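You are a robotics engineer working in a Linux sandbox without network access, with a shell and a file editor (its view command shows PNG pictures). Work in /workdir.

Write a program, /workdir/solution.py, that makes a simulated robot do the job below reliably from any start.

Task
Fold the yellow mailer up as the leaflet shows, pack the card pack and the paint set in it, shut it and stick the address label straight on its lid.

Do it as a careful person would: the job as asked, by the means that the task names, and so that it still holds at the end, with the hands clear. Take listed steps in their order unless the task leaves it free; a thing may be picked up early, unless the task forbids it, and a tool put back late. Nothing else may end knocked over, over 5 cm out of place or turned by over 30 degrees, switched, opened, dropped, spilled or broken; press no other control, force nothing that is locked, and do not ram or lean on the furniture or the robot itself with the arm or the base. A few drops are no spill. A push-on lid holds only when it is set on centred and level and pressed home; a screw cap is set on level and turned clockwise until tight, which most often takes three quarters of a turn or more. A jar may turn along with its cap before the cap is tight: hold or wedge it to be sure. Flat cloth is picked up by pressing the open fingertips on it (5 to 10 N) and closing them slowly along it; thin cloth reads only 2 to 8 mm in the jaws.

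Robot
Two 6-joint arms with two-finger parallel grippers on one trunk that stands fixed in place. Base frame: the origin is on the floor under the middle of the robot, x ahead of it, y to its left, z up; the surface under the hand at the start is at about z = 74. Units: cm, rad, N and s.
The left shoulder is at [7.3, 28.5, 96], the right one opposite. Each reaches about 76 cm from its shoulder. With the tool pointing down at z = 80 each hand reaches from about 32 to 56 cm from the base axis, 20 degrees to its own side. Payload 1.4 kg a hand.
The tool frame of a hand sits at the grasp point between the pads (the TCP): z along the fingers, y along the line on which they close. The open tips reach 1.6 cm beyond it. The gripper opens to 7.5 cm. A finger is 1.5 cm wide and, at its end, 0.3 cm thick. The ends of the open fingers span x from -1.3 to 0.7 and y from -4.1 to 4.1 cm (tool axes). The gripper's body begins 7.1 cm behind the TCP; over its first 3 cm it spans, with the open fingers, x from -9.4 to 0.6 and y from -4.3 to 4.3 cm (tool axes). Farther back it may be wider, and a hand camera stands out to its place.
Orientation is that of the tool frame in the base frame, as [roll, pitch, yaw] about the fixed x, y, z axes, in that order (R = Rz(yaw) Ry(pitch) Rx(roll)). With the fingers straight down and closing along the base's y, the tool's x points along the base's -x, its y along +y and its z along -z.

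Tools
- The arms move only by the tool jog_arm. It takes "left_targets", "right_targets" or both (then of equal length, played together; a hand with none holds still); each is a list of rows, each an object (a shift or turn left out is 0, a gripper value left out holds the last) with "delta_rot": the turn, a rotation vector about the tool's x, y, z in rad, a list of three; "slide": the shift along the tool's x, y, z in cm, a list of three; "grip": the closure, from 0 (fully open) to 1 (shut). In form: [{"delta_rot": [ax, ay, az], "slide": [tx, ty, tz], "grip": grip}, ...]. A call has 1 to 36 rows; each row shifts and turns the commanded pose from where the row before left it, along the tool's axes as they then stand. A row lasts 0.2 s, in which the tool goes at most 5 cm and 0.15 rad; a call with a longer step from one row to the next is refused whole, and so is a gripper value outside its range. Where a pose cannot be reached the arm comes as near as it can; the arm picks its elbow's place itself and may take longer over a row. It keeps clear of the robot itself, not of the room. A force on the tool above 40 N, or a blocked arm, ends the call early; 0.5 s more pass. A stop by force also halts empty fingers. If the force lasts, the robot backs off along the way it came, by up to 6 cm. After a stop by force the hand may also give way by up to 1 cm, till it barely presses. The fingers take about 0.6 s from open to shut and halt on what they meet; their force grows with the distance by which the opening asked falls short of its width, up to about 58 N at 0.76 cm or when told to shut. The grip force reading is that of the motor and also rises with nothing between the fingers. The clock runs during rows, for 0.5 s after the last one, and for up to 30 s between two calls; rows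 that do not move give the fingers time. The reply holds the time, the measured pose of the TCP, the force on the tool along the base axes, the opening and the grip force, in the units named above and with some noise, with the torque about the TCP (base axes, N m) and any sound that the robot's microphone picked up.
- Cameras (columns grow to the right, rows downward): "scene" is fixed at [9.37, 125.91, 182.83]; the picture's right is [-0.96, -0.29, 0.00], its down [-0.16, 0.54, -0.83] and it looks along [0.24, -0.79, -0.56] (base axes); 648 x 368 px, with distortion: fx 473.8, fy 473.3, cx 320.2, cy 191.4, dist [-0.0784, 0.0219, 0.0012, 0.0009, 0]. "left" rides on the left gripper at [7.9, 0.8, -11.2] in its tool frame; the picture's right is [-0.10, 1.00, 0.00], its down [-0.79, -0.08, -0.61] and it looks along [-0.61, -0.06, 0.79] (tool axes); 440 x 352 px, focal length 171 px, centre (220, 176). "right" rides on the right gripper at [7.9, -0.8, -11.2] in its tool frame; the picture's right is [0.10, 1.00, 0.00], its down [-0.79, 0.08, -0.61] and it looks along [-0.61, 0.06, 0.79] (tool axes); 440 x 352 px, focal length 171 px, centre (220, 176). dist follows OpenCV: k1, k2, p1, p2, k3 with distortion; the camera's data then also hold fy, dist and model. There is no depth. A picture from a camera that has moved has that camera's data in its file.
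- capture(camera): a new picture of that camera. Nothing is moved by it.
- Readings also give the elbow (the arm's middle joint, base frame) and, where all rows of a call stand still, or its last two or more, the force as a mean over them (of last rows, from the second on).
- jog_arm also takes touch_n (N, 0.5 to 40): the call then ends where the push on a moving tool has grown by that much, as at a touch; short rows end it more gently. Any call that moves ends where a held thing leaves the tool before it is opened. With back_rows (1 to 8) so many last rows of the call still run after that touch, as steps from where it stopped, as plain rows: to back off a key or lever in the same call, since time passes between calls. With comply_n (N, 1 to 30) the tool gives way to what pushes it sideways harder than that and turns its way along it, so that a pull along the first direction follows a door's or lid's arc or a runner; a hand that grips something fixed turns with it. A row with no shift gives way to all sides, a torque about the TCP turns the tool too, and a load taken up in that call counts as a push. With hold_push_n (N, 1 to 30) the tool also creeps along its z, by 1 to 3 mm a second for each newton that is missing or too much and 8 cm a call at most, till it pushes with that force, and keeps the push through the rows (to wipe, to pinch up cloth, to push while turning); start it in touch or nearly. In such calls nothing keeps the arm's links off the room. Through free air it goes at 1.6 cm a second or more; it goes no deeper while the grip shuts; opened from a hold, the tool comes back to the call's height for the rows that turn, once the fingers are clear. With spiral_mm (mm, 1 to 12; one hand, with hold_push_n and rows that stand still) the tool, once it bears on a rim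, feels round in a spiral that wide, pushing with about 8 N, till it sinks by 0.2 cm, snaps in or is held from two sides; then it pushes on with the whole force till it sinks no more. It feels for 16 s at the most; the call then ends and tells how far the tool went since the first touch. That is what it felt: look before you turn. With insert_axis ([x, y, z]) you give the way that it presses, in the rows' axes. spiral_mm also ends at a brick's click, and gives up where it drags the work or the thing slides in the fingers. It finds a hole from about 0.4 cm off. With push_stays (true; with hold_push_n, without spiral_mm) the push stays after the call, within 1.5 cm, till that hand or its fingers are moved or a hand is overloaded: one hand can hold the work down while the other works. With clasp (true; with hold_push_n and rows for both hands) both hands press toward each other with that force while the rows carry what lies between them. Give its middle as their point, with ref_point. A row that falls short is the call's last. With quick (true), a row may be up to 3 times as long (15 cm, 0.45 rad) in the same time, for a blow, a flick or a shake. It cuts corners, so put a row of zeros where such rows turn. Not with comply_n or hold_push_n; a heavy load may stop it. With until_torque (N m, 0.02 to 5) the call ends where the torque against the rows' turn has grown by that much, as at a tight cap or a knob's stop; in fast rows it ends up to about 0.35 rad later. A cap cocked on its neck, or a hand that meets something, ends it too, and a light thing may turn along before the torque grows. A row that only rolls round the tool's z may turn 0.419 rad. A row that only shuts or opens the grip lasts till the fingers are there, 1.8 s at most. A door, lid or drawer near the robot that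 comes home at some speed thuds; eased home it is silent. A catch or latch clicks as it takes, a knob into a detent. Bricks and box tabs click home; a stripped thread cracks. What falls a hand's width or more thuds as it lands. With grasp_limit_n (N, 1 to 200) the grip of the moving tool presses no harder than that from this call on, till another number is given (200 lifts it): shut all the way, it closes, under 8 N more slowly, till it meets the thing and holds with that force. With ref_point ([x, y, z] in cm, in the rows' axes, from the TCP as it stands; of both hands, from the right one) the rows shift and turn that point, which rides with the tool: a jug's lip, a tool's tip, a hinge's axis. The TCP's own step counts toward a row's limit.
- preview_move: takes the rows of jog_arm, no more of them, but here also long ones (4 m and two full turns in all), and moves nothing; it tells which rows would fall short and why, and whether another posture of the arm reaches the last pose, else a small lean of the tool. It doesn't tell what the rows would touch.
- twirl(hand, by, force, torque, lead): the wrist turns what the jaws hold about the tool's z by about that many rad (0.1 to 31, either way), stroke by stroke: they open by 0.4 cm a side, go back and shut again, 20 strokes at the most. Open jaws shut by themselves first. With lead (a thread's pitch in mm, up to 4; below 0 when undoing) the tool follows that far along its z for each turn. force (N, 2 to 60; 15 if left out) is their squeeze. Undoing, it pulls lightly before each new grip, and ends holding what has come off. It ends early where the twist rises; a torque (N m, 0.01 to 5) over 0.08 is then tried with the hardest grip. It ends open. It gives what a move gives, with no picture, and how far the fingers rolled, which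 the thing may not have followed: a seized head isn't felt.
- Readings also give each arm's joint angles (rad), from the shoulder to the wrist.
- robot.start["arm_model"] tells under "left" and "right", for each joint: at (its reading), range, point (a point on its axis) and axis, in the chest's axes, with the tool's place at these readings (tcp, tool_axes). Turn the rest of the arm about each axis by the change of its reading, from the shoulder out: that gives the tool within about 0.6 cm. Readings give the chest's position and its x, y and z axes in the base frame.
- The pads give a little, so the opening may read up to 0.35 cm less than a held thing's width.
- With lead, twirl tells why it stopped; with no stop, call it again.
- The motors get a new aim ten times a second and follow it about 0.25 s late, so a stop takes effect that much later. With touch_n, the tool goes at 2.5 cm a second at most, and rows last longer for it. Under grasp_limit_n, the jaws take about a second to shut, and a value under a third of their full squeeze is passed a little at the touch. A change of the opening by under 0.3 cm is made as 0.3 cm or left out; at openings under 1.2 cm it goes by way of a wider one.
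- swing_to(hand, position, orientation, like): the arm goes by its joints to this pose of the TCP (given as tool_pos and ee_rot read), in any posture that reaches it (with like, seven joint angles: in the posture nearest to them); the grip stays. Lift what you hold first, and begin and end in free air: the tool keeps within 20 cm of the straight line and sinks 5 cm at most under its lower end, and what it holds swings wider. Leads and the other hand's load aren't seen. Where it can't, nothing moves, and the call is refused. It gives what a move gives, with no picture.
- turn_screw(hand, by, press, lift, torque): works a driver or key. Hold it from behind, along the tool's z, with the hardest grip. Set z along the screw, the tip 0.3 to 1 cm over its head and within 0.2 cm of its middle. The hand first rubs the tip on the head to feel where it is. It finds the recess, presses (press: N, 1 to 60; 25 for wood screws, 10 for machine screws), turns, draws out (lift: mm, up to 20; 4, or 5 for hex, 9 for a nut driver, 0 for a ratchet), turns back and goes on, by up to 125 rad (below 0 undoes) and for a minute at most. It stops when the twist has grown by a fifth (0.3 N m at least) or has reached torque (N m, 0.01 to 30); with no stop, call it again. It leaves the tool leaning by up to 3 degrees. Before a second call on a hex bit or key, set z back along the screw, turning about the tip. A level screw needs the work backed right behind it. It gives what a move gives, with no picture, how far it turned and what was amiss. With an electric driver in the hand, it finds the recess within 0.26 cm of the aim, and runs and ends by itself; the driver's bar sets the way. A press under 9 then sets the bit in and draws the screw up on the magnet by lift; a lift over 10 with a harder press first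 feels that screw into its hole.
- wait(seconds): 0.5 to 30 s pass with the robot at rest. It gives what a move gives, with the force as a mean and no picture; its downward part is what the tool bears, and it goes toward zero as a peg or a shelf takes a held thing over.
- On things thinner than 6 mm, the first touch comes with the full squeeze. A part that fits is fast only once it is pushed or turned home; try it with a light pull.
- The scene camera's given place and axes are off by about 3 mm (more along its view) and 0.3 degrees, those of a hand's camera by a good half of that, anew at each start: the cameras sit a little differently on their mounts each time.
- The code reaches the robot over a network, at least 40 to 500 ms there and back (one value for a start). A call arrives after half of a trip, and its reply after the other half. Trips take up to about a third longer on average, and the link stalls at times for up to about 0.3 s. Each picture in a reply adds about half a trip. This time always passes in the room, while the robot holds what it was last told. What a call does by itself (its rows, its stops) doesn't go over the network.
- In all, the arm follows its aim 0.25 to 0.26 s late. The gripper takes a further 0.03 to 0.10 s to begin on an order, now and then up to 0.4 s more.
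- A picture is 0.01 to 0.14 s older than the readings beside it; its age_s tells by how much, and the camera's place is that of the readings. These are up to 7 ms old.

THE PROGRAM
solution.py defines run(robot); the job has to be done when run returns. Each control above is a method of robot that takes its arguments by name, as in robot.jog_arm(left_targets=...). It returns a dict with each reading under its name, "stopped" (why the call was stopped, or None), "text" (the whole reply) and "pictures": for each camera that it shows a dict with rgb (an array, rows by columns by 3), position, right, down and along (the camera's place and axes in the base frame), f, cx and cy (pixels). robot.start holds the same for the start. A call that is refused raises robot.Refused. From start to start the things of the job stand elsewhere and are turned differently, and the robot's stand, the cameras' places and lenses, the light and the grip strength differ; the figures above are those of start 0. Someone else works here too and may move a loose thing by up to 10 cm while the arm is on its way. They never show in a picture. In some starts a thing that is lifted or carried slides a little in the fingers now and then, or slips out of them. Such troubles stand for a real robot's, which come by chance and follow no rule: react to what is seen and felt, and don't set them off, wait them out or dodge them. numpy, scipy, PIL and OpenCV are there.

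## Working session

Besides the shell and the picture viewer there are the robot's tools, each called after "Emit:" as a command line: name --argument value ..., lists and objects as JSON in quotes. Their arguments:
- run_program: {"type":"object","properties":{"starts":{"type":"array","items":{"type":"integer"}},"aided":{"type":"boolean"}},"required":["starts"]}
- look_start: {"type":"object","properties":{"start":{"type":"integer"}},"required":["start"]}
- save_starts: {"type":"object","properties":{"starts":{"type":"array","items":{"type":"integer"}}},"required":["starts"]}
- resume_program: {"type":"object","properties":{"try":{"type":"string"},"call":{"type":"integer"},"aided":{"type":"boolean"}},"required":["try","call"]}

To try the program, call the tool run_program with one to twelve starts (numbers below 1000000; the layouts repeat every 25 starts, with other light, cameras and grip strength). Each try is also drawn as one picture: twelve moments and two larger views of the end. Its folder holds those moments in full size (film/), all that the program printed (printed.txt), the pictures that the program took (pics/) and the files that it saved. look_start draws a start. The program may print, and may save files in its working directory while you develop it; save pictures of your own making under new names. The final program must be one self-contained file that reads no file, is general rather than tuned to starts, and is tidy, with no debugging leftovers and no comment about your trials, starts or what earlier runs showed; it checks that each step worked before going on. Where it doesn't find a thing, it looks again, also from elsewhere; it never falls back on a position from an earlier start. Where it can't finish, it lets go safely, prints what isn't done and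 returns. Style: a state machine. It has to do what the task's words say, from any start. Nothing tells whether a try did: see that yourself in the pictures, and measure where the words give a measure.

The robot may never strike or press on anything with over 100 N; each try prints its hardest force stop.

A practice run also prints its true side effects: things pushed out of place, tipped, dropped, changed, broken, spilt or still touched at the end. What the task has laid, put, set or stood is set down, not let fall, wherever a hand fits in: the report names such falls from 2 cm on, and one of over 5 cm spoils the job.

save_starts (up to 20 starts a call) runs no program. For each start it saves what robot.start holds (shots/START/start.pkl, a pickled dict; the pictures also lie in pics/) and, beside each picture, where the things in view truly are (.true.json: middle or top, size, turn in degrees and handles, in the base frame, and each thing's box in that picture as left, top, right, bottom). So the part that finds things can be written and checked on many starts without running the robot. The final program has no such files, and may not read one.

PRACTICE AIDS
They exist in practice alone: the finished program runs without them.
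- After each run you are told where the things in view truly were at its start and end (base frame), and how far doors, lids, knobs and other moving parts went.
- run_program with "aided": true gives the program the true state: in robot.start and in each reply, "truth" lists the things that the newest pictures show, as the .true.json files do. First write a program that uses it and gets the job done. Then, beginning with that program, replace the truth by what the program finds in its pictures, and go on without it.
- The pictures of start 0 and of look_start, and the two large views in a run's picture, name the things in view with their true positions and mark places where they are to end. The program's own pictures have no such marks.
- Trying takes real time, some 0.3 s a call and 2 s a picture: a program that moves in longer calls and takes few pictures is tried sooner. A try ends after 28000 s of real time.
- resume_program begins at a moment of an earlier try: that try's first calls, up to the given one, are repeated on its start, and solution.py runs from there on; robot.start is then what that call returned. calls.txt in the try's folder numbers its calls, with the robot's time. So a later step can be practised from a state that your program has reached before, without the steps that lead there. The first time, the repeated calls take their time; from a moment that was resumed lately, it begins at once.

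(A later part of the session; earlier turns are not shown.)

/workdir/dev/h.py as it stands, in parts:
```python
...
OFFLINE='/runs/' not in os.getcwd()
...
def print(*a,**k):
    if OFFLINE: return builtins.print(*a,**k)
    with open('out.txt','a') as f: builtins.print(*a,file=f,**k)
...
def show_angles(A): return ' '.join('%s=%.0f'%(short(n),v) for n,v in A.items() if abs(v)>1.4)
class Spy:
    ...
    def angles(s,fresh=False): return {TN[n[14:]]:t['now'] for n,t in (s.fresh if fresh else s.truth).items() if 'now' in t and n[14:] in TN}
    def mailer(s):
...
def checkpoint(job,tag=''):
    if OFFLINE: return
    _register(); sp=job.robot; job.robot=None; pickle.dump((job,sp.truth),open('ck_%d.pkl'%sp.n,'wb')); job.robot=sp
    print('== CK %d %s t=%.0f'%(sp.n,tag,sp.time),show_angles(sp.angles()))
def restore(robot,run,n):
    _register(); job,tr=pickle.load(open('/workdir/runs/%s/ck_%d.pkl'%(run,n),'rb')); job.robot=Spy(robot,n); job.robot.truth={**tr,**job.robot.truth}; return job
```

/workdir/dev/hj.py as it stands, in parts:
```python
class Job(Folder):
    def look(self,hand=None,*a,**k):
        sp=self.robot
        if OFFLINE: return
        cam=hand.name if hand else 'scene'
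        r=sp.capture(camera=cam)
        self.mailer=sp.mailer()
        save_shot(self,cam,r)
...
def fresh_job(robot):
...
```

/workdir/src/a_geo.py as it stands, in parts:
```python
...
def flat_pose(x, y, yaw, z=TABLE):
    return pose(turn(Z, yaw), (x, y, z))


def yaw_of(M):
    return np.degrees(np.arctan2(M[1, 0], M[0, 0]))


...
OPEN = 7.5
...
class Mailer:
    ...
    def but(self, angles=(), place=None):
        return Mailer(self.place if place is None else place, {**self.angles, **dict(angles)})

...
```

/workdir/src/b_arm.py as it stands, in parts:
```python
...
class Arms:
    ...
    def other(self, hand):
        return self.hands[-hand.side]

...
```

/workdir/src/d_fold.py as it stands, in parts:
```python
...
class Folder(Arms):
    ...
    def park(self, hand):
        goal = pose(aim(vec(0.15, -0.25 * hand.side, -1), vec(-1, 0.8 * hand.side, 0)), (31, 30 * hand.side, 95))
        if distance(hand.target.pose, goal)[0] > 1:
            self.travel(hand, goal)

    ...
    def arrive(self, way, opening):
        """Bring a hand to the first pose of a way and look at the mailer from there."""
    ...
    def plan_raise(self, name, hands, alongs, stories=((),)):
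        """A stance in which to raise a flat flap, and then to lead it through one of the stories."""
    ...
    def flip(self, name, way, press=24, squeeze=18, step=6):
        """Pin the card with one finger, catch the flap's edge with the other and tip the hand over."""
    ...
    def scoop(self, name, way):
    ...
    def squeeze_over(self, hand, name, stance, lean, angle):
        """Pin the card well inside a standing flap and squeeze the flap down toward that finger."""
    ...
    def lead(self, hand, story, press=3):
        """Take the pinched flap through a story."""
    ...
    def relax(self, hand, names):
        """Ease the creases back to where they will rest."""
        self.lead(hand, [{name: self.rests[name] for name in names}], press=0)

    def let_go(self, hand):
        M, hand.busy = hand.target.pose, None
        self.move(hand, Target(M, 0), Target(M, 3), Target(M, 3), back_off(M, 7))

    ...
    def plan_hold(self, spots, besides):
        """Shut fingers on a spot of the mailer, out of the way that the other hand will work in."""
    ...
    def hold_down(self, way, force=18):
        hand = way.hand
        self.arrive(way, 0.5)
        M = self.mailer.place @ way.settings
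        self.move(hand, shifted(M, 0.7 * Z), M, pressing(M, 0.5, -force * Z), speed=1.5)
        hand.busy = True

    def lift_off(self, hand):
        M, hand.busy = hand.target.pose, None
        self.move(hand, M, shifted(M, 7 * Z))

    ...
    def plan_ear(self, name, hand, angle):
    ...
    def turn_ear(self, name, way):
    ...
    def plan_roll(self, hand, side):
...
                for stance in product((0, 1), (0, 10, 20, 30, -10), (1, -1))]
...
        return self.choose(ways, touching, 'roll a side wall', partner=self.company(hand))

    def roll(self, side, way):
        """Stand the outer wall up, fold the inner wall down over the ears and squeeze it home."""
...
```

```bash
cd /workdir; cat src/d_fold.py
```

```text
# ---------------------------------------------------------------- working flaps

# A way to do something: the hand, its (pose, opening, mailer) at key moments, its settings, its cost.
Way = namedtuple('Way', 'hand keys settings cost')
WIDTH = {name: ((outline - crease[:2]) @ away[:2]).max() for name, (_, crease, away, outline) in PANELS.items()}
INSET = 1.0
LENGTH = {name: np.ptp(outline @ away[1::-1]) for name, (_, _, away, outline) in PANELS.items()}
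SPRING = 0.00022    # N m for each degree and each centimetre of a crease


def back_off(M, by):
    return M @ pose(None, (0, 0, -by))


def span(begin, end, step):
    return np.linspace(begin, end, int(abs(end - begin) / step) + 2)


def unfold(mailer, story):
    """The states that a list of changes (flap angles, or 'place') leads through."""
    for change in story:
        mailer = mailer.but({name: change[name] for name in change if name != 'place'}, change.get('place'))
        yield mailer


def between(a, b, t):
    return Mailer(blend(a.place, b.place, t), {name: a.angles[name] * (1 - t) + b.angles[name] * t for name in NAMES})


class Folder(Arms):
    """The ways of getting hold of a flap and bending it."""

    def choose(self, ways, touching, what, **context):
        """The way with the most room for its cost; room beyond 2 cm counts for little."""
        best, best_score = None, -np.inf
        for way in sorted(ways, key=lambda way: way.cost):
            room = 6.0
            for M, opening, mailer in way.keys:
                room = min(room, self.ease(way.hand, M, opening, mailer=mailer, touching=touching, **context))
                score = min(room, 1.6 + 0.2 * room) - way.cost
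                if room < 0 or score <= best_score:
                    break
            else:
                best, best_score = way, score
        if best is None:
            raise Trouble('no room to ' + what)
        return best

    def park(self, hand):
        goal = pose(aim(vec(0.15, -0.25 * hand.side, -1), vec(-1, 0.8 * hand.side, 0)), (31, 30 * hand.side, 95))
        if distance(hand.target.pose, goal)[0] > 1:
            self.travel(hand, goal)

    def company(self, hand):
        """The other arm as an obstacle, if it has to stay where it is."""
        other = self.other(hand)
        return self.balls(other) if other.busy else False

    def arrive(self, way, opening):
        """Bring a hand to the first pose of a way and look at the mailer from there."""
        other = self.other(way.hand)
        if not other.busy:
            self.park(other)
        self.travel(way.hand, way.keys[0][0], opening)
        before = self.mailer.place
        self.look(way.hand)
        shift, angle = distance(before, self.mailer.place)
        if shift > 2 or angle > 0.12:
            raise Trouble('the mailer has moved')

    def story_keys(self, name, grasp, begin, story):
        states = list(unfold(begin, story))
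        states += [between(a, b, 0.5) for a, b in zip([begin] + states, states)]
        return [(state.flap(name) @ grasp, CARD, state) for state in states]

    # -- raising a flap from the table

    def astride(self, name, stance, inset, lean, opening):
        """Jaws astride a crease, one fingertip on the card `inset` inside it, leaning inward about that tip."""
        along, slant, facing = stance
        frame = self.mailer.flap(name, 0)
        R = frame[:3, :3] @ turn(X, lean) @ turn(Y, slant) @ aim(-Z, facing * X)
        return tip_at(R, apply(frame, (along, -inset, CARD / 2 + 0.4 * abs(sind(slant)))), facing * opening / 2)

    def pinning(self, name, stance, inset, lean, opening, force=16):
        return pressing(self.astride(name, stance, inset, lean, opening), opening, -force * Z, stance[2] * opening / 2)

    def root_grasp(self, name, stance):
        """Tool pose in a flap's frame with the whole flap between the fingers."""
        M = shifted(self.astride(name, stance, CARD / 2, 0, CARD), (0.6 + 0.6 * abs(sind(stance[1]))) * Z)
        return inv(self.mailer.flap(name, 90)) @ M

    def scoop_path(self, name, stance, steep, count):
        """The outer finger gets below the edge of a raised flap, pushes it up and slides down to its crease."""
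        end = self.mailer.flap(name, steep) @ self.root_grasp(name, stance) @ pose(None, (0, stance[2] * 2.3, 0))
        rest, down = max(self.mailer.angles[name], 14), -self.mailer.flap(name, steep)[:3, 1]
        edge = lambda angle: apply(self.mailer.flap(name, angle), (0, WIDTH[name], 0))
        path = []
        for angle in np.linspace(rest, steep, count):
            M = shifted(end, edge(angle) - edge(steep))
            back = np.interp(angle, (steep - 48, steep), (WIDTH[name] - 2.2, 0))
            path.append(shifted(M, -down * max(back, (end[2, 3] - M[2, 3]) / -down[2])))
        begin = shifted(path[0], self.mailer.flap(name, 0)[:3, 1])
        return [shifted(begin, 2 * Z), begin] + path

    def plan_raise(self, name, hands, alongs, stories=((),)):
        """A stance in which to raise a flat flap, and then to lead it through one of the stories."""
        ways = []
        for stance in product(alongs, (0, 12, -12, 25, -25), (1, -1)):
            start, grasp = self.astride(name, stance, INSET, 0, OPEN), self.root_grasp(name, stance)
            scoops = {steep: self.scoop_path(name, stance, steep, 2) for steep in (70, 85)}
            for (rank, story), lean, steep in product(enumerate(stories), (42, 36, 30), scoops):
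                keys = [(shifted(start, 5 * Z), OPEN, self.mailer), (start, OPEN, self.mailer),
                        (self.astride(name, stance, INSET, lean, OPEN), OPEN, self.mailer.but({name: lean})),
                        (scoops[steep][1], 4.9, self.mailer), (scoops[steep][-1], 4.9, self.mailer.but({name: steep}))]
                keys += self.story_keys(name, grasp, self.mailer.but({name: steep}), story)
                cost = abs(stance[1]) / 40 + (42 - lean) / 25 + (steep - 70) / 50 + 0.2 * rank
                ways += [Way(hand, keys, (stance, lean, story, steep), cost) for hand in hands]
        parent = PANELS[name][0]
        return self.choose(ways, ['table', name, parent, PANELS[parent][0]], 'raise a flap', partner=self.company(hands[0]))

    def flip(self, name, way, press=24, squeeze=18, step=6):
        """Pin the card with one finger, catch the flap's edge with the other and tip the hand over."""
        hand, (stance, lean, _, _) = way.hand, way.settings
        at = partial(self.pinning, name, stance, INSET, force=press)
        reach = WIDTH[name] * cosd(self.mailer.angles[name]) + INSET
        asked = reach - 2.4
        self.move(hand, Target(shifted(at(-3, OPEN).pose, 0.7 * Z), OPEN))
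        self.settle(hand)
        self.move(hand, at(-3, OPEN, force=0), at(-3, OPEN), speed=0.7)
        self.play({hand: [at(-3, reach)._replace(opening=asked)]}, grasp_limit_n=squeeze)
        self.clench(hand)
        caught = hand.opening
        self.play({hand: [at(angle, caught - 1.2 * angle / 42)._replace(opening=asked) for angle in span(0, lean, step)]})
        held = hand.opening > asked + 0.35
        hand.target = hand.target._replace(opening=hand.opening)
        self.move(hand, at(lean - 12, OPEN, force=4), Target(shifted(at(5, OPEN).pose, 2.5 * Z)), spin=0.14)
        return held

    def scoop(self, name, way):
        hand, (stance, _, _, steep) = way.hand, way.settings
        above, begin, *path = self.scoop_path(name, stance, steep, 8)
        self.move(hand, Target(above, 4.9), begin, spin=0.14)
        self.settle(hand, 0.2)
        self.move(hand, *(pressing(M, 4.9, -4 * self.mailer.flap(name, 0)[:3, 1]) for M in path), speed=1.2)
        self.mailer, self.rests = self.mailer.but({name: steep}), {**self.mailer.angles, name: 0.45 * steep}
        self.grip(hand, name, self.root_grasp(name, stance))

    def clench(self, hand):
        """Wait until closing jaws stand still."""
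        for _ in range(4):
            before = hand.opening
            self.wait(0.5)
            if abs(hand.opening - before) < 0.06:
                return

    def squeeze_over(self, hand, name, stance, lean, angle):
        """Pin the card well inside a standing flap and squeeze the flap down toward that finger."""
        gap = 180 - angle
        inset = min((WIDTH[name] * cosd(gap + lean) + 0.3) / cosd(lean), 4.6)
        opening = (inset * sind(gap) + 0.1) / sind(gap + lean)
        at = partial(self.pinning, name, stance, inset)
        hand.busy = None
        wide = self.astride(name, stance, 3.0, 0, OPEN)
        self.move(hand, Target(shifted(wide, 0.6 * Z), OPEN), shifted(at(0, OPEN).pose, 0.6 * Z), at(3, OPEN, 0), at(3, OPEN), speed=1.0)
        self.move(hand, at(lean, inset / cosd(lean) + 0.8), at(lean, opening - 0.2), grasp_limit_n=20)
        self.wait(1)
        self.move(hand, at(lean, 6.5), at(3, OPEN), at(3, OPEN, 0), shifted(at(3, OPEN).pose, 7 * Z))
        self.mailer = self.mailer.but({name: 0.56 * angle})

    # -- leading a pinched flap

    def grip(self, hand, name, grasp):
        M = self.mailer.flap(name) @ grasp
        self.move(hand, Target(M, 0), grasp_limit_n=45)
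        self.clench(hand)
        if not 0.12 < hand.opening < 0.8:
            raise Trouble('the flap is not between the fingers')
        hand.busy = name, grasp

    def bending(self, mailer, name, point, held):
        """Force and moment at a point of a flap that keep its creases bent as they are."""
        screws, moments = [], []
        while name != 'base':
            angle, frame = mailer.angles[name], mailer.flap(name)
            give = 7 + 0.42 * abs(angle)
            self.rests[name] = np.clip(self.rests[name], angle - give, angle + give)
            if name[0] != 'rim':
                screws.append(np.r_[np.cross(frame[:3, 0], point - frame[:3, 3]) / 100, frame[:3, 0]])
                moments.append(SPRING * LENGTH[name] * (angle - self.rests[name]))
            name = PANELS[name][0]
        scale = np.repeat((1.0 if held else 0.0, 0.04), 3)
        return scale * np.linalg.lstsq(np.array(screws) * scale, moments, rcond=0.1)[0]

    def lead(self, hand, story, press=3):
        """Take the pinched flap through a story."""
        name, grasp = hand.busy
        held = bool(self.other(hand).busy)
        targets = []
        for state in unfold(self.mailer, story):
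            shift, angle = distance(self.mailer.flap(name) @ grasp, state.flap(name) @ grasp)
            for t in span(0, 1, 1 / (max(angle / 0.07, shift / 1.0) + 0.1))[1:]:
                now = between(self.mailer, state, t)
                target = pressing(now.flap(name) @ grasp, 0, -press * Z)
                targets.append(target._replace(push=target.push + self.bending(now, name, target.pose[:3, 3], held)))
            self.mailer = state
        self.move(hand, *targets)

    def relax(self, hand, names):
        """Ease the creases back to where they will rest."""
        self.lead(hand, [{name: self.rests[name] for name in names}], press=0)

    def let_go(self, hand):
        M, hand.busy = hand.target.pose, None
        self.move(hand, Target(M, 0), Target(M, 3), Target(M, 3), back_off(M, 7))

    # -- holding the mailer down

    def plan_hold(self, spots, besides):
        """Shut fingers on a spot of the mailer, out of the way that the other hand will work in."""
        hand = self.other(besides[0].hand)
        keys = [key for way in besides for key in way.keys]
        balls = [self.balls(besides[0].hand, M, opening) for M, opening, _ in keys]
        partner = np.vstack([b[0] for b in balls]), np.concatenate([b[1] for b in balls])
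        ways = []
        for (rank, spot), ahead, inward, roll in product(enumerate(spots), (0, 0.3, 0.6), (0, 0.3, 0.6), range(-90, 91, 30)):
            R = aim(vec(ahead, -inward * hand.side, -1), turn(Z, roll) @ -X)
            M = tip_at(R, apply(self.mailer.place, (*spot, CARD + 0.1)))
            states = [besides[0].keys[0][2]] + [way.keys[len(way.keys) // 2][2] for way in besides]
            ways.append(Way(hand, [(shifted(M, 6 * Z), 0.5, self.mailer)] + [(M, 0.5, state) for state in states],
                            inv(self.mailer.place) @ M, 0.6 * np.hypot(ahead, inward) + 0.2 * rank))
        return self.choose(ways, ['table', 'base', ('outer', -hand.side)], 'hold the mailer down', partner=partner)

    def hold_down(self, way, force=18):
        hand = way.hand
        self.arrive(way, 0.5)
        M = self.mailer.place @ way.settings
        self.move(hand, shifted(M, 0.7 * Z), M, pressing(M, 0.5, -force * Z), speed=1.5)
        hand.busy = True

    def lift_off(self, hand):
        M, hand.busy = hand.target.pose, None
        self.move(hand, M, shifted(M, 7 * Z))

    # -- turning an ear in

    def behind(self, mailer, name, R, spot):
        """Shut fingers that just touch the outer face of a flap, their tips near a spot of it."""
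        M = tip_at(R, apply(mailer.flap(name), (*spot, 0)))
        balls = np.vstack([FINGER, FINGER * (1, -1, 1, 1)])
        local = mailer.local(apply(M, balls[:, :3]))
        index = NAMES.index(name)
        near = beside_panels(local)[index] < 0.5
        return shifted(M, -(local[index, :, 2] + balls[:, 3])[near].max() * mailer.frames[index][:3, 2])

    def plan_ear(self, name, hand, angle):
        wall, side = PANELS[name][0], name[1]
        rest, begin = self.mailer.angles[wall], self.mailer.angles[name]
        low = 0.4 * side * (1 if wall == 'back' else -1)
        states = [self.mailer.but({name: a, wall: rest - 12 * np.clip((a - 90) / 60, 0, 1)}) for a in span(begin - 14, angle, 14)]
        ways = []
        for ahead, inward, roll in product((0, 0.2, 0.4), (0, 0.2, 0.4), range(-90, 91, 30)):
            R = aim(vec(ahead, -inward * hand.side, -1), turn(Z, roll) @ -X)
            keys = [(self.behind(state, name, R, (low, 4.0)), 0, state) for state in states]
            keys.insert(0, (shifted(keys[0][0], 5 * Z), 0, self.mailer))
            ways.append(Way(hand, keys[:2] + keys[3:-1:3] + keys[-1:], (R, low, angle), np.hypot(ahead, inward)))
        return self.choose(ways, [name], 'turn an ear in', partner=self.company(hand))

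    def turn_ear(self, name, way):
        hand, (R, low, angle) = way.hand, way.settings
        self.arrive(way, 0)
        wall = PANELS[name][0]
        rest, begin = self.mailer.angles[wall], self.mailer.angles[name]

        def at(a, force):
            state = self.mailer.but({name: a, wall: rest - 12 * np.clip((a - 90) / 60, 0, 1)})
            return pressing(self.behind(state, name, R, (low, 4.0)), 0, force * state.flap(name)[:3, 2])

        self.move(hand, shifted(at(begin - 14, 0).pose, 4 * Z), at(begin - 14, 0), *(at(a, 1.5) for a in span(begin, angle, 12)))
        self.wait(1)
        self.move(hand, *(at(a, 0) for a in span(angle, 72, 18)[1:]), shifted(at(72, 0).pose, 6 * Z))
        self.mailer = self.mailer.but({name: 0.56 * angle})

    # -- rolling a side wall over

    def cup(self, side, stance, outer, bent, lean, slack):
        """Jaws round a side wall: one fingertip on the inner wall, the other `slack` cm outside the outer wall."""
        along, slant, facing = stance
        rim = np.clip((bent - 135) * 2, 0, 90)
        mailer = self.mailer.but({('outer', side): outer, ('rim', side): rim, ('inner', side): bent - rim})
        R = mailer.flap(('outer', side), 0)[:3, :3] @ turn(X, -lean) @ turn(Y, -slant * side) @ aim(-Z, facing * X)
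        touch = apply(mailer.flap(('inner', side)), (along * side, 3.9, -CARD / 2))
        corner = apply(mailer.flap(('rim', side)), (0, 0, 0))
        opening = min(facing * R[:, 1] @ (touch - corner) + CARD / 2 + slack, OPEN)
        return tip_at(R, touch, facing * opening / 2), opening, mailer

    def cup_path(self, side, stance, step):
        outer = self.mailer.angles['outer', side]
        bent = self.mailer.angles['rim', side] + self.mailer.angles['inner', side]
        stages = [(outer - 5, bent - 10, 45, 3.0), ((outer + 90) / 2, max(bent, 88), 35, 1.4), (91, max(bent, 112), 15, 0.8),
                  (91, 140, 0, 0), (91, 180, 0, 0)]
        keys = [self.cup(side, stance, *(vec(*a) * (1 - t) + vec(*b) * t))
                for a, b in zip(stages, stages[1:]) for t in np.arange(0, 1, step)] + [self.cup(side, stance, *stages[-1])]
        return [(back_off(keys[0][0], 5), keys[0][1], self.mailer)] + keys

    def plan_roll(self, hand, side):
        ways = [Way(hand, self.cup_path(side, stance, 1), stance, abs(stance[1]) / 50 + abs(stance[0]) / 5)
                for stance in product((0, 1), (0, 10, 20, 30, -10), (1, -1))]
        touching = ['table', 'base'] + [(part, side) for part in ('outer', 'rim', 'inner', 'front ear', 'back ear', 'wing')]
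        return self.choose(ways, touching, 'roll a side wall', partner=self.company(hand))

    def roll(self, side, way):
        """Stand the outer wall up, fold the inner wall down over the ears and squeeze it home."""
        hand = way.hand
        self.arrive(way, way.keys[0][1])
        keys = self.cup_path(side, way.settings, 0.2)
        targets = [pressing(M, opening, -2.5 * mailer.flap(('outer', side))[:3, 1] * (i > 2))
                   for i, (M, opening, mailer) in enumerate(keys)]
        for i in range(0, len(targets), 3):
            self.move(hand, *targets[i:i + 3], grasp_limit_n=15)
        M = keys[-1][0]
        if hand.opening < 3:
            self.move(hand, Target(M, 0), grasp_limit_n=45)
            self.move(hand, pressing(M, 0, -12 * Z), pressing(M, 0, -12 * Z))
        self.move(hand, Target(M, hand.opening), Target(M, OPEN))
        self.move(hand, back_off(M, 8))
```

```bash
cd /workdir; cat dev/h.py dev/hj.py dev/mk dev/o dev/x5.py
```

```text
# ======================= dev harness
import builtins, os, pickle, sys, types
np.set_printoptions(precision=2, suppress=True, linewidth=170)
CAL={1: [-0.00926, -0.00993, 0.01169, -0.03934, -0.02908, 0.07549, -0.00068, 0.00033, -0.00071, 0.08975, 0.12275, -0.22972, 0.0025, -0.01045, 0.00102, -0.48844, 0.34111, 0.36686, 0.0, 0.00123, -0.00084, 0.00912, 0.01441, 0.0054], -1: [-0.00312, -0.00151, 0.01235, 0.01452, -0.00227, -0.01853, -0.00055, -0.00209, -0.00033, 0.10462, 0.05762, 0.2576, -0.00373, -0.02199, 0.00616, 0.95048, 0.142, 0.32079, 0.0, 0.00088, -0.00039, 0.00841, 0.0115, 0.00685]}
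OFFLINE='/runs/' not in os.getcwd()
START=0 if OFFLINE else int(os.getcwd().split('start')[-1]); VAR=START//25
def print(*a,**k):
    if OFFLINE: return builtins.print(*a,**k)
    with open('out.txt','a') as f: builtins.print(*a,file=f,**k)
TN={'front wall':'front','back wall':'back','lid':'lid','tuck flap':'tuck'}
for _s,_w in((1,'right'),(-1,'left')):
    for _a,_b in(('front ear','front ear'),('back ear','back ear'),('lid wing','wing'),('outer wall','outer'),('wall top','rim'),('inner wall','inner')): TN[_w+' '+_a]=(_b,_s)
def short(n): return n[:2] if isinstance(n,str) else 'LR'[n[1]>0]+''.join(w[0] for w in n[0].split())
def show_angles(A): return ' '.join('%s=%.0f'%(short(n),v) for n,v in A.items() if abs(v)>1.4)
class Spy:
    "counts calls, keeps the newest truth, logs"
    def __init__(s,robot,n=0):
        s.robot=robot; s.n=n; s.start=robot.start; s.Refused=robot.Refused; s.truth={}; s.job=None; s.fresh={}; s.time=0; s.note(robot.start)
    def note(s,r):
        s.last=r; s.time=r.get('time',s.time); s.fresh={t['name']:t for t in r.get('truth',[])}; s.truth.update(s.fresh)
    def __getattr__(s,name):
        f=getattr(s.robot,name)
        def g(**k):
            r=f(**k); s.n+=1; s.note(r); return r
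        return g
    def angles(s,fresh=False): return {TN[n[14:]]:t['now'] for n,t in (s.fresh if fresh else s.truth).items() if 'now' in t and n[14:] in TN}
    def mailer(s):
        t=s.truth['yellow mailer']; m=Mailer(flat_pose(*t['centre'][:2],t['yaw']),s.angles())
        P=[(TN[n[14:]],u['centre']) for n,u in s.fresh.items() if 'now' in u]
        if len(P)>3 and t['tilt']<2:
            c=lambda n:np.r_[(PANELS[n][3].min(0)+PANELS[n][3].max(0))/2,.15]
            L=np.array([apply(inv(m.place)@m.frames[NAMES.index(n)],c(n)) for n,_ in P])[:,:2]; W=np.array([p for _,p in P])[:,:2]
            L=L-L.mean(0); W=W-W.mean(0); yaw=np.degrees(np.arctan2((L[:,0]*W[:,1]-L[:,1]*W[:,0]).sum(),(L*W).sum()))
            m=m.but(place=flat_pose(*t['centre'][:2],t['yaw']+np.clip(wrap(yaw-t['yaw']),-.5,.5)))
        return m
_play=Arms.play
VERBOSE=True
def _logged(self,paths,**o):
    stop=_play(self,paths,**o); sp=self.robot; r=sp.last
    if VERBOSE or stop:
        B=self.mailer.place if self.mailer else np.eye(4); out='#%d %.0fs'%(sp.n,sp.time)
        for h in paths:
            M=h.pose; W=paths[h][-1].pose
            out+=' %s %s miss %s %.1f° F %s o%.2f'%(h.name[0],apply(inv(B)@M,(0,0,TIP)).round(1),(B[:3,:3].T@(apply(M,(0,0,TIP))-apply(W,(0,0,TIP)))).round(2),np.degrees(distance(M,W)[1]),(B[:3,:3].T@r[h.name+'_wrist_force']).round(),h.opening)
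        extra=[l for l in r['text'].split('\n') if not l.startswith(('left','right','chest','time','truth','stopped')) or 'short' in l]
        A=sp.angles(True); old=getattr(self,'_shown',{}); ch={n:v for n,v in A.items() if abs(v-old.get(n,0))>1.5}; self._shown={**old,**ch}
        out+=' '+' '.join('%s=%.0f'%(short(n),v) for n,v in ch.items())
        t=sp.fresh.get('yellow mailer')
        if t:
            D=inv(B)@flat_pose(*t['centre'][:2],t['yaw'],t['centre'][2]-.15)
            if np.linalg.norm(D[:3,3])>.25 or abs(yaw_of(D))>1.1 or t['tilt']>1: out+=' |box %.1f %.1f %.1f %.0f° t%.0f'%(*D[:3,3],yaw_of(D),t['tilt'])
        print(' '.join(out.split()).replace(' miss ',' m').replace('. ',' ').replace('.]',']').replace('[ ','['),stop or '',*extra)
    return stop
Arms.play=_logged
def _register():
    m=types.ModuleType('sol'); sys.modules['sol']=m
    for k,v in list(globals().items()):
        if isinstance(v,type) and v.__module__ in(__name__,'sol'): v.__module__='sol'; setattr(m,k,v)
def checkpoint(job,tag=''):
    if OFFLINE: return
    _register(); sp=job.robot; job.robot=None; pickle.dump((job,sp.truth),open('ck_%d.pkl'%sp.n,'wb')); job.robot=sp
    print('== CK %d %s t=%.0f'%(sp.n,tag,sp.time),show_angles(sp.angles()))
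def restore(robot,run,n):
    _register(); job,tr=pickle.load(open('/workdir/runs/%s/ck_%d.pkl'%(run,n),'rb')); job.robot=Spy(robot,n); job.robot.truth={**tr,**job.robot.truth}; return job

class Job(Folder):
    def look(self,hand=None,*a,**k):
        sp=self.robot
        if OFFLINE: return
        cam=hand.name if hand else 'scene'
        r=sp.capture(camera=cam)
        self.mailer=sp.mailer()
        save_shot(self,cam,r)
def save_shot(job,cam,r):
    sp=job.robot
    pickle.dump(dict(cam=cam,pic=r['pictures'][cam],truth=dict(sp.truth),fresh=list(sp.fresh),hands={s:(h.q,h.opening,h.load,h.read) for s,h in job.hands.items()}),open('shot_%03d.pkl'%sp.n,'wb'))
def fresh_job(robot):
    job=Job(Spy(robot)); sp=job.robot
    for s,h in job.hands.items(): h.errors=np.array(CAL[s]); h.rebase()
    if OFFLINE: sp.truth.update(TRUTH)
    job.mailer=sp.mailer(); T=sp.truth
    L=flat_pose(*T['address label']['centre'][:2],T['address label']['yaw'])
    job.obstacles['feeder']=block(L@pose(None,(0,2.6,0)),(12,14.4,7.5))
    a,b=T['card pack'],T['paint set']
    job.obstacles['goods']=block(flat_pose(*((vec(*a['centre'])+b['centre'])/2)[:2],a['yaw']-3.5),(13,21,2.9))
    return job
def run(robot):
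    try: main(robot)
    except Trouble as e: print('TROUBLE',e)

_choose=Folder.choose
def _ch(self,ways,touching,what,**c):
    try: w=_choose(self,ways,touching,what,**c)
    except Trouble:
        R=[([self.ease(w.hand,M,o,mailer=m,touching=touching,**c) for M,o,m in w.keys],i) for i,w in enumerate(ways)]
        e,i=max(R,key=lambda r:min(r[0])); j=int(np.argmin(e)); print('  best',np.array(e).round(1),ways[i].hand.name,desc(ways[i].settings),why(self,ways[i].hand,*ways[i].keys[j],touching,c.get('partner'))); raise
    print(' >',what,w.hand.name,desc(w.settings),'ease',np.array([self.ease(w.hand,M,o,mailer=m,touching=touching,**c) for M,o,m in w.keys]).round(1)); return w
def why(self,hand,M,o,m,touching,partner):
    q,mg=inverse(hand.side,M); q=q-hand.errors[:6]; r=np.minimum(q-LIMITS[:,0],LIMITS[:,1]-q); out=[(20*(r.min()-.06),'j%d'%(r.argmin()+1)),(20*(mg-.06)+1e-3,'reach')]
    C,Rr=self.balls(hand,M,o); F=2*len(FINGER)
    for n,(into,half) in self.obstacles.items():
        b=np.abs(apply(into,C))-half; g=np.linalg.norm(np.maximum(b,0),axis=1)+np.minimum(b.max(1),0)-Rr
        if n in touching: g[:F]=99
        out.append((g.min(),'%s/%s'%(n,ball(g.argmin()))))
    g=m.gaps(C,Rr); g[[n in touching for n in NAMES],:F]=99; a,b=np.unravel_index(g.argmin(),g.shape); out.append((g.min(),'%s/%s'%(short(NAMES[a]),ball(b))))
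    if partner: out.append(((np.linalg.norm(C[:,None]-partner[0],axis=2)-Rr[:,None]-partner[1]).min()-1,'other'))
    return ' '.join('%s:%.1f'%(n,v) for v,n in sorted(out)[:2])
def ball(i):
    F=2*len(FINGER)
    return 'finger%d'%(i%len(FINGER)) if i<F else 'body' if i<F+10 else 'cam' if i<F+14 else 'link%d'%(i-F-14)
def desc(s):
    if isinstance(s,np.ndarray) and s.shape==(4,4) and abs(s[2,2])>.5: return 'xy %.1f %.1f yaw %.0f tilt %.0f'%(s[0,3],s[1,3],yaw_of(s),np.degrees(np.arccos(abs(s[2,2]))))
    if isinstance(s,np.ndarray) and s.shape==(4,4): return 'at %.1f %.1f slant %.0f f%d'%(s[0,3],s[1,3],np.degrees(np.arctan2(-s[0,2],-s[1,2])),np.sign(np.cross(Z,s[:3,2])@s[:3,0]))
    if isinstance(s,np.ndarray) and s.shape==(3,3): return 'yaw %.0f tilt %.0f'%(yaw_of(s),np.degrees(np.arccos(abs(s[2,2]))))
    if isinstance(s,dict): return ' '.join('%s=%.0f'%(short(n),v) for n,v in s.items() if n!='place')
    if isinstance(s,(tuple,list)): return '('+', '.join(desc(x) for x in s)+')'
    return str(s)
Folder.choose=_ch
#!/bin/bash
cd /workdir; cat src/a_geo.py src/b_arm.py src/d_fold.py dev/h.py dev/hj.py "$@" > solution.py; python3 -c "import ast;ast.parse(open('solution.py').read())"
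#!/bin/bash
cd /workdir/dev; python3 offrun.py src/a_geo.py src/b_arm.py src/d_fold.py dev/h.py dev/hj.py dev/$1 2>&1 | grep -v '^#' | cut -c1-260

def done(job,h,tag):
    job.look(h); print(' =>',tag,show_angles(job.mailer.angles),job.mailer.place[:2,3],round(yaw_of(job.mailer.place))); checkpoint(job,tag)
def s_front(job,L,R):
    place=flat_pose(36,-3,-108)
    w=job.plan_sweep('front',[R,L],[-4.5,4.5],[[{'place':place},{'front':a}] for a in (128,122,116)])
    job.sweep('front',w); h=w.hand
    job.lead(h,w.settings[2][:1],press=0); job.lead(h,w.settings[2][1:],press=6); job.relax(h,['front']); job.look(h)
    job.squeeze_over(h,'front',w.settings[0],30,156); done(job,h,'front')
def s_wing(job,h,s):
    n=('wing',s)
    w=job.plan_sweep(n,[h],[0,1.*s],[[{n:a}] for a in (128,122,116)])
    job.sweep(n,w); job.lead(h,w.settings[2],press=6); job.relax(h,[n]); job.look(h)
    job.squeeze_over(h,n,w.settings[0],30,156); done(job,h,'wing')
def s_back(job,h,s):
    n=('wing',s)
    st=[[{n:122},{n:wa,'back':psi},{'back':100,'lid':psi-100},{'back':152,'lid':psi-152}] for psi in (50,40,60) for wa in (80,60)]
    w=job.plan_sweep(n,[h],[1.*s,0],st)
    hw=job.plan_hold([(-3*s,-2),(-5*s,-2),(-7*s,-2)],[w])
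    job.hold_down(hw); job.sweep(n,w); checkpoint(job,'swept')
    for c in w.settings[2]: job.lead(h,[c],press=0)
    job.relax(h,['back','lid',n]); job.let_go(h); job.lift_off(hw.hand); done(job,h,'back')
def s_ears(job,h,s):
    ns=[('front ear',s),('back ear',s)]
    ws=[job.plan_ear(n,h,160) for n in ns]
    hw=job.plan_hold([(-5*s,0),(-7*s,0),(-12*s,0)],ws); job.hold_down(hw)
    for n,w in zip(ns,ws): job.turn_ear(n,w); job.look(h); print(' =>',show_angles(job.mailer.angles))
    job.lift_off(hw.hand); done(job,h,'ears')
def s_side(job,h,s):
    n=('inner',s); o=('outer',s)
    w=job.plan_sweep(n,[h],[0,2*s,-2*s],[[{n:a},{o:45,n:a-45},{o:88,n:a-88}] for a in (138,132,126,120)])
    m=job.mailer; job.mailer=m.but({n:72,o:42}); rw=job.plan_roll(h,s); job.mailer=m
    hw=job.plan_hold([(-3*s,0),(-5*s,0),(-7*s,0)],[w,rw]); job.hold_down(hw)
    job.sweep(n,w)
    for c in w.settings[2]: job.lead(h,[c],press=0)
    job.relax(h,[n,o]); job.let_go(h); done(job,h,'lifted')
def s_roll(job,h,s):
    job.roll(s,job.plan_roll(h,s)); job.lift_off(job.other(h)); done(job,h,'rolled')
PLANS={0:[s_front,lambda j,L,R:s_back(j,R,1),lambda j,L,R:s_ears(j,R,1),lambda j,L,R:s_ears(j,L,-1),lambda j,L,R:s_side(j,R,1),lambda j,L,R:s_roll(j,R,1)],
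 1:[lambda j,L,R:s_side(j,R,1),lambda j,L,R:s_roll(j,R,1)]}
FROM=None
def main(robot):
    job=restore(robot,*FROM[:2]) if FROM else fresh_job(robot); L,R=job.hands[1],job.hands[-1]
    for f in PLANS[VAR][FROM[2] if FROM else 0:]: f(job,L,R)
```

```bash
cd /workdir; ls v | tail -30; cat dev/x6.py dev/offrun.py; ls runs | tail -12
```

```text
a.png
all0.png
all1.png
all2.png
b.png
left.png
m.png
right.png
scene.png
VERBOSE=False
def main(robot):
    job=fresh_job(robot); L,R=job.hands[1],job.hands[-1]; sp=job.robot
    P=[(16,13,3.5),(24,18,6),(24,18,3.5),(30,22,8),(16,13,8),(24,14,6)][VAR%6]
    for n,h,al in [(('inner',1),R,[0]),(('front ear',1),R,[0]),(('back ear',1),R,[0]),(('wing',1),R,[0]),('front',R if VAR<6 else L,[4,-4]),(('inner',-1),L,[0]),(('back ear',-1),L,[0]),(('wing',-1),L,[0]),(('front ear',-1),L,[0])]:
        try: w=Folder.choose.__globals__['_choose'] and job.plan_raise(n,[h],al)
        except Trouble: continue
        job.arrive(w,OPEN); out=''
        for k in range(3):
            held=job.flip(n,w,*P); job.look(h); out+=' %d:%.0f'%(held,job.mailer.angles[n])
            if job.mailer.angles[n]>11: break
        job.move(h,shifted(h.target.pose,4*Z))
        print('@',P,short(n),w.settings[:2],out)
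from off import *
import time
g=load(*sys.argv[1:]); st=int(os.environ.get('ST',1)); g['TRUTH']=truth(st); g['VAR']=int(os.environ.get('VAR',0)); t=time.time(); g['run'](Fake(g,st)); print('cpu',time.time()-t)
022_start76
023_start1
023_start26
024_start1
024_start26
024_start51
025_start1
025_start26
026_start1
026_start26
026_start51
026_start76
```

View /workdir/shots/1/pics/000_scene.png

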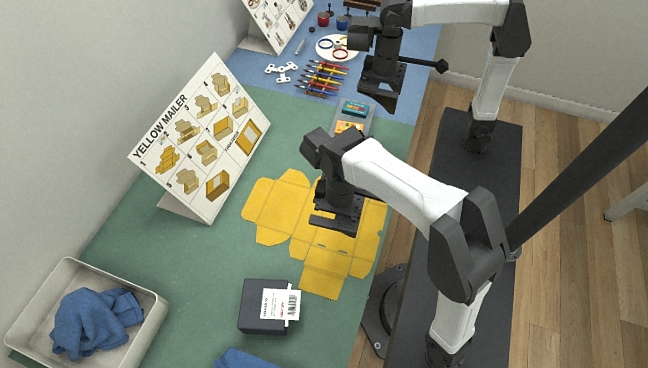

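```bash
cd /workdir; sed -i 's/def flip(self, name, way, press=24, squeeze=18, step=6):/def flip(self, name, way, press=16, squeeze=13, step=3.5):/' src/d_fold.py
cat > dev/x5.py <<'EOF'

def done(job,h,tag):
    job.look(h); print(' =>',tag,show_angles(job.mailer.angles),job.mailer.place[:2,3],round(yaw_of(job.mailer.place))); checkpoint(job,tag)
def lift(job,n,w):
    job.arrive(w,OPEN)
    for k in range(3):
        if job.mailer.angles[n]>12: break
        held=job.flip(n,w); job.look(w.hand); print(' flip',held,job.mailer.angles[n])
        if OFFLINE: job.mailer=job.mailer.but({n:17})
    checkpoint(job,'flipped')
    job.scoop(n,w)
def s_front(job,L,R):
    place=flat_pose(36,-3,-108)
    w=job.plan_raise('front',[R,L],[-4.5,4.5],[[{'place':place},{'front':a}] for a in (128,122,116)]); h=w.hand
    hw=job.plan_hold([(x*h.side,0) for x in (5,7,12)],[w._replace(keys=w.keys[:5])]); job.hold_down(hw)
    lift(job,'front',w); job.lift_off(hw.hand); job.park(hw.hand)
    job.lead(h,w.settings[2][:1],press=0); job.lead(h,w.settings[2][1:],press=6); job.relax(h,['front']); job.look(h)
    job.squeeze_over(h,'front',w.settings[0],30,156); done(job,h,'front')
def s_back(job,h,s):
    n=('wing',s)
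    st=[[{n:122},{n:wa,'back':psi},{'back':100,'lid':psi-100},{'back':152,'lid':psi-152}] for psi in (50,40,60) for wa in (80,60)]
    w=job.plan_raise(n,[h],[1.*s,0],st)
    hw=job.plan_hold([(-3*s,-2),(-5*s,-2),(-7*s,-2)],[w])
    job.hold_down(hw); lift(job,n,w); checkpoint(job,'swept')
    for c in w.settings[2]: job.lead(h,[c],press=0)
    job.relax(h,['back','lid',n]); job.let_go(h); job.lift_off(hw.hand); done(job,h,'back')
def s_ears(job,h,s):
    ns=[('front ear',s),('back ear',s)]
    ws=[job.plan_ear(n,h,160) for n in ns]
    hw=job.plan_hold([(-5*s,0),(-7*s,0),(-12*s,0)],ws); job.hold_down(hw)
    for n,w in zip(ns,ws): job.turn_ear(n,w); job.look(h); print(' =>',show_angles(job.mailer.angles))
    job.lift_off(hw.hand); done(job,h,'ears')
def s_side(job,h,s):
    n=('inner',s); o=('outer',s)
    w=job.plan_raise(n,[h],[0,2*s,-2*s],[[{n:a},{o:45,n:a-45},{o:88,n:a-88}] for a in (138,132,126,120)])
    m=job.mailer; job.mailer=m.but({n:72,o:42}); rw=job.plan_roll(h,s); job.mailer=m
    hw=job.plan_hold([(-3*s,0),(-5*s,0),(-7*s,0)],[w,rw]); job.hold_down(hw)
    lift(job,n,w)
    for c in w.settings[2]: job.lead(h,[c],press=0)
    job.relax(h,[n,o]); job.let_go(h); done(job,h,'lifted')
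def s_roll(job,h,s):
    job.roll(s,job.plan_roll(h,s)); job.lift_off(job.other(h)); done(job,h,'rolled')
PLANS={0:[s_front,lambda j,L,R:s_back(j,R,1),lambda j,L,R:s_ears(j,R,1),lambda j,L,R:s_ears(j,L,-1),lambda j,L,R:s_side(j,R,1),lambda j,L,R:s_roll(j,R,1)],
 1:[lambda j,L,R:s_side(j,R,1),lambda j,L,R:s_roll(j,R,1)]}
FROM=None
def main(robot):
    job=restore(robot,*FROM[:2]) if FROM else fresh_job(robot); L,R=job.hands[1],job.hands[-1]
    for f in PLANS[VAR][FROM[2] if FROM else 0:]: f(job,L,R)
EOF
cat dev/off.py; cd dev; VAR=0 ./o x5.py; VAR=1 ./o x5.py
```

```text
import sys,os,pickle,json
os.environ['OPENBLAS_NUM_THREADS']='1'
def load(*files):
    g={'__name__':'solmod'}; exec(compile(''.join(open('/workdir/'+f).read() for f in files),'sol','exec'),g); return g
class Refused(Exception): pass
class Fake:
    Refused=Refused
    def __init__(s,g,st=1):
        s.g=g; s.start={k:v for k,v in pickle.load(open(f'/workdir/shots/{st}/start.pkl','rb')).items()}; s.r=dict(s.start); s.r['stopped']=None; s.r['text']=''; s.r.pop('truth',None)
    def jog_arm(s,**k):
        g=s.g; Ro=g['Rotation']; r=s.r=dict(s.r); n=0
        for h in('left','right'):
            M=g['pose'](Ro.from_euler('xyz',r[h+'_ee_rot']).as_matrix(),r[h+'_tool_pos'])
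            for row in k.get(h+'_targets',[]):
                M=M@g['twist'](row['delta_rot']+row['slide']); r[h+'_opening']=max(.3,7.5*(1-row['grip'])); n=max(n,len(k[h+'_targets']))
            r[h+'_ee_rot']=Ro.from_matrix(M[:3,:3]).as_euler('xyz'); r[h+'_tool_pos']=M[:3,3]
        r['time']+=.2*n+.8; return r
    def wait(s,seconds): s.r['time']+=seconds; return s.r
def truth(s):
    T={}
    for c in ['scene','left','right']:
        for t in json.load(open(f'/workdir/shots/{s}/pics/000_{c}.true.json'))['things']: T[t['name']]=t
    return T
 > raise a flap right ((-4.5, 0, -1), 30, (, fr=128), 85) ease [4.5 4.1 3.7 3.1 3.2 3.2 3.2 3.2 3.2]
 > hold the mailer down left xy -12.5 0.0 yaw -92 tilt 17 ease [2.3 2.  2. ]
 flip False 0.0
 => front fr=87 [36. -3.] -108
 > raise a flap right ((0, 25, 1), 36, (Rw=122, Rw=80 ba=40, ba=100 li=-60, ba=152 li=-112), 70) ease [4.5 2.5 4.5 2.  4.1 2.9 3.8 1.  1.3 4.1 4.1 2.3 0.9]
 > hold the mailer down left xy -3.8 -2.3 yaw -95 tilt 31 ease [2.1 2.1 2.1]
 flip False 0.0
 => back fr=87 ba=81 li=-58 Rw=64 [36. -3.] -108
 > turn an ear in right (yaw -90 tilt 22, -0.4, 160) ease [3.1 2.  2.2 2.3 3.  2.9 1.4]
 > turn an ear in right (yaw 90 tilt 11, 0.4, 160) ease [2.1 2.4 2.8 2.6 1.8 0.9 0.6]
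 > hold the mailer down left xy -5.6 -0.6 yaw -92 tilt 34 ease [2.4 2.4 2.4 2.4]
 => fr=87 ba=81 li=-58 Rfe=90 Rw=64
 => fr=87 ba=81 li=-58 Rfe=90 Rbe=90 Rw=64
 => ears fr=87 ba=81 li=-58 Rfe=90 Rbe=90 Rw=64 [36. -3.] -108
 > turn an ear in left (yaw -120 tilt 0, 0.4, 160) ease [3.3 2.6 3.2 3.  3.1 2.7 1.3]
 > turn an ear in left (yaw -124 tilt 22, -0.4, 160) ease [1.4 1.6 3.1 3.4 3.3 2.5 1.1]
 > hold the mailer down right xy 12.4 0.1 yaw -130 tilt 17 ease [3.4 2.  2.  2. ]
 => fr=87 ba=81 li=-58 Rfe=90 Rbe=90 Rw=64 Lfe=90
 => fr=87 ba=81 li=-58 Rfe=90 Rbe=90 Rw=64 Lfe=90 Lbe=90
 => ears fr=87 ba=81 li=-58 Rfe=90 Rbe=90 Rw=64 Lfe=90 Lbe=90 [36. -3.] -108
  best [ 2.1  0.9 -0.1  0.1  0.9 -0.3  1.9  1.8  0.8  0.3  2.1] right ((2, 0, 1), 30, (Ri=120, Ro=45 Ri=75, Ro=88 Ri=32), 85) Rw/body:-0.3 trunk/cam:4.0
TROUBLE no room to raise a flap
cpu 13.306493282318115
 > raise a flap right ((2, 12, 1), 42, (Ri=126, Ro=45 Ri=81, Ro=88 Ri=38), 70) ease [5.5 3.6 3.1 3.5 3.5 3.5 3.5 2.8 3.5 3.5 3.5]
 > roll a side wall right (0, 0, 1) ease [6.7 5.4 7.5 6.2 5.6 4.5]
 > hold the mailer down left xy -7.8 -0.7 yaw -38 tilt 40 ease [1.7 2.9 2.9 2.9]
 flip False 0.0
 => lifted Ro=44 Ri=61 [36.7  1.4] -88
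 > roll a side wall right (0, 0, 1) ease [7.  5.7 7.4 6.2 5.6 4.5]
 => rolled Ro=44 Ri=61 [36.7  1.4] -88
cpu 4.073588848114014
```

```bash
cd /workdir; dev/mk dev/x5.py
```

```text
(no output)
```

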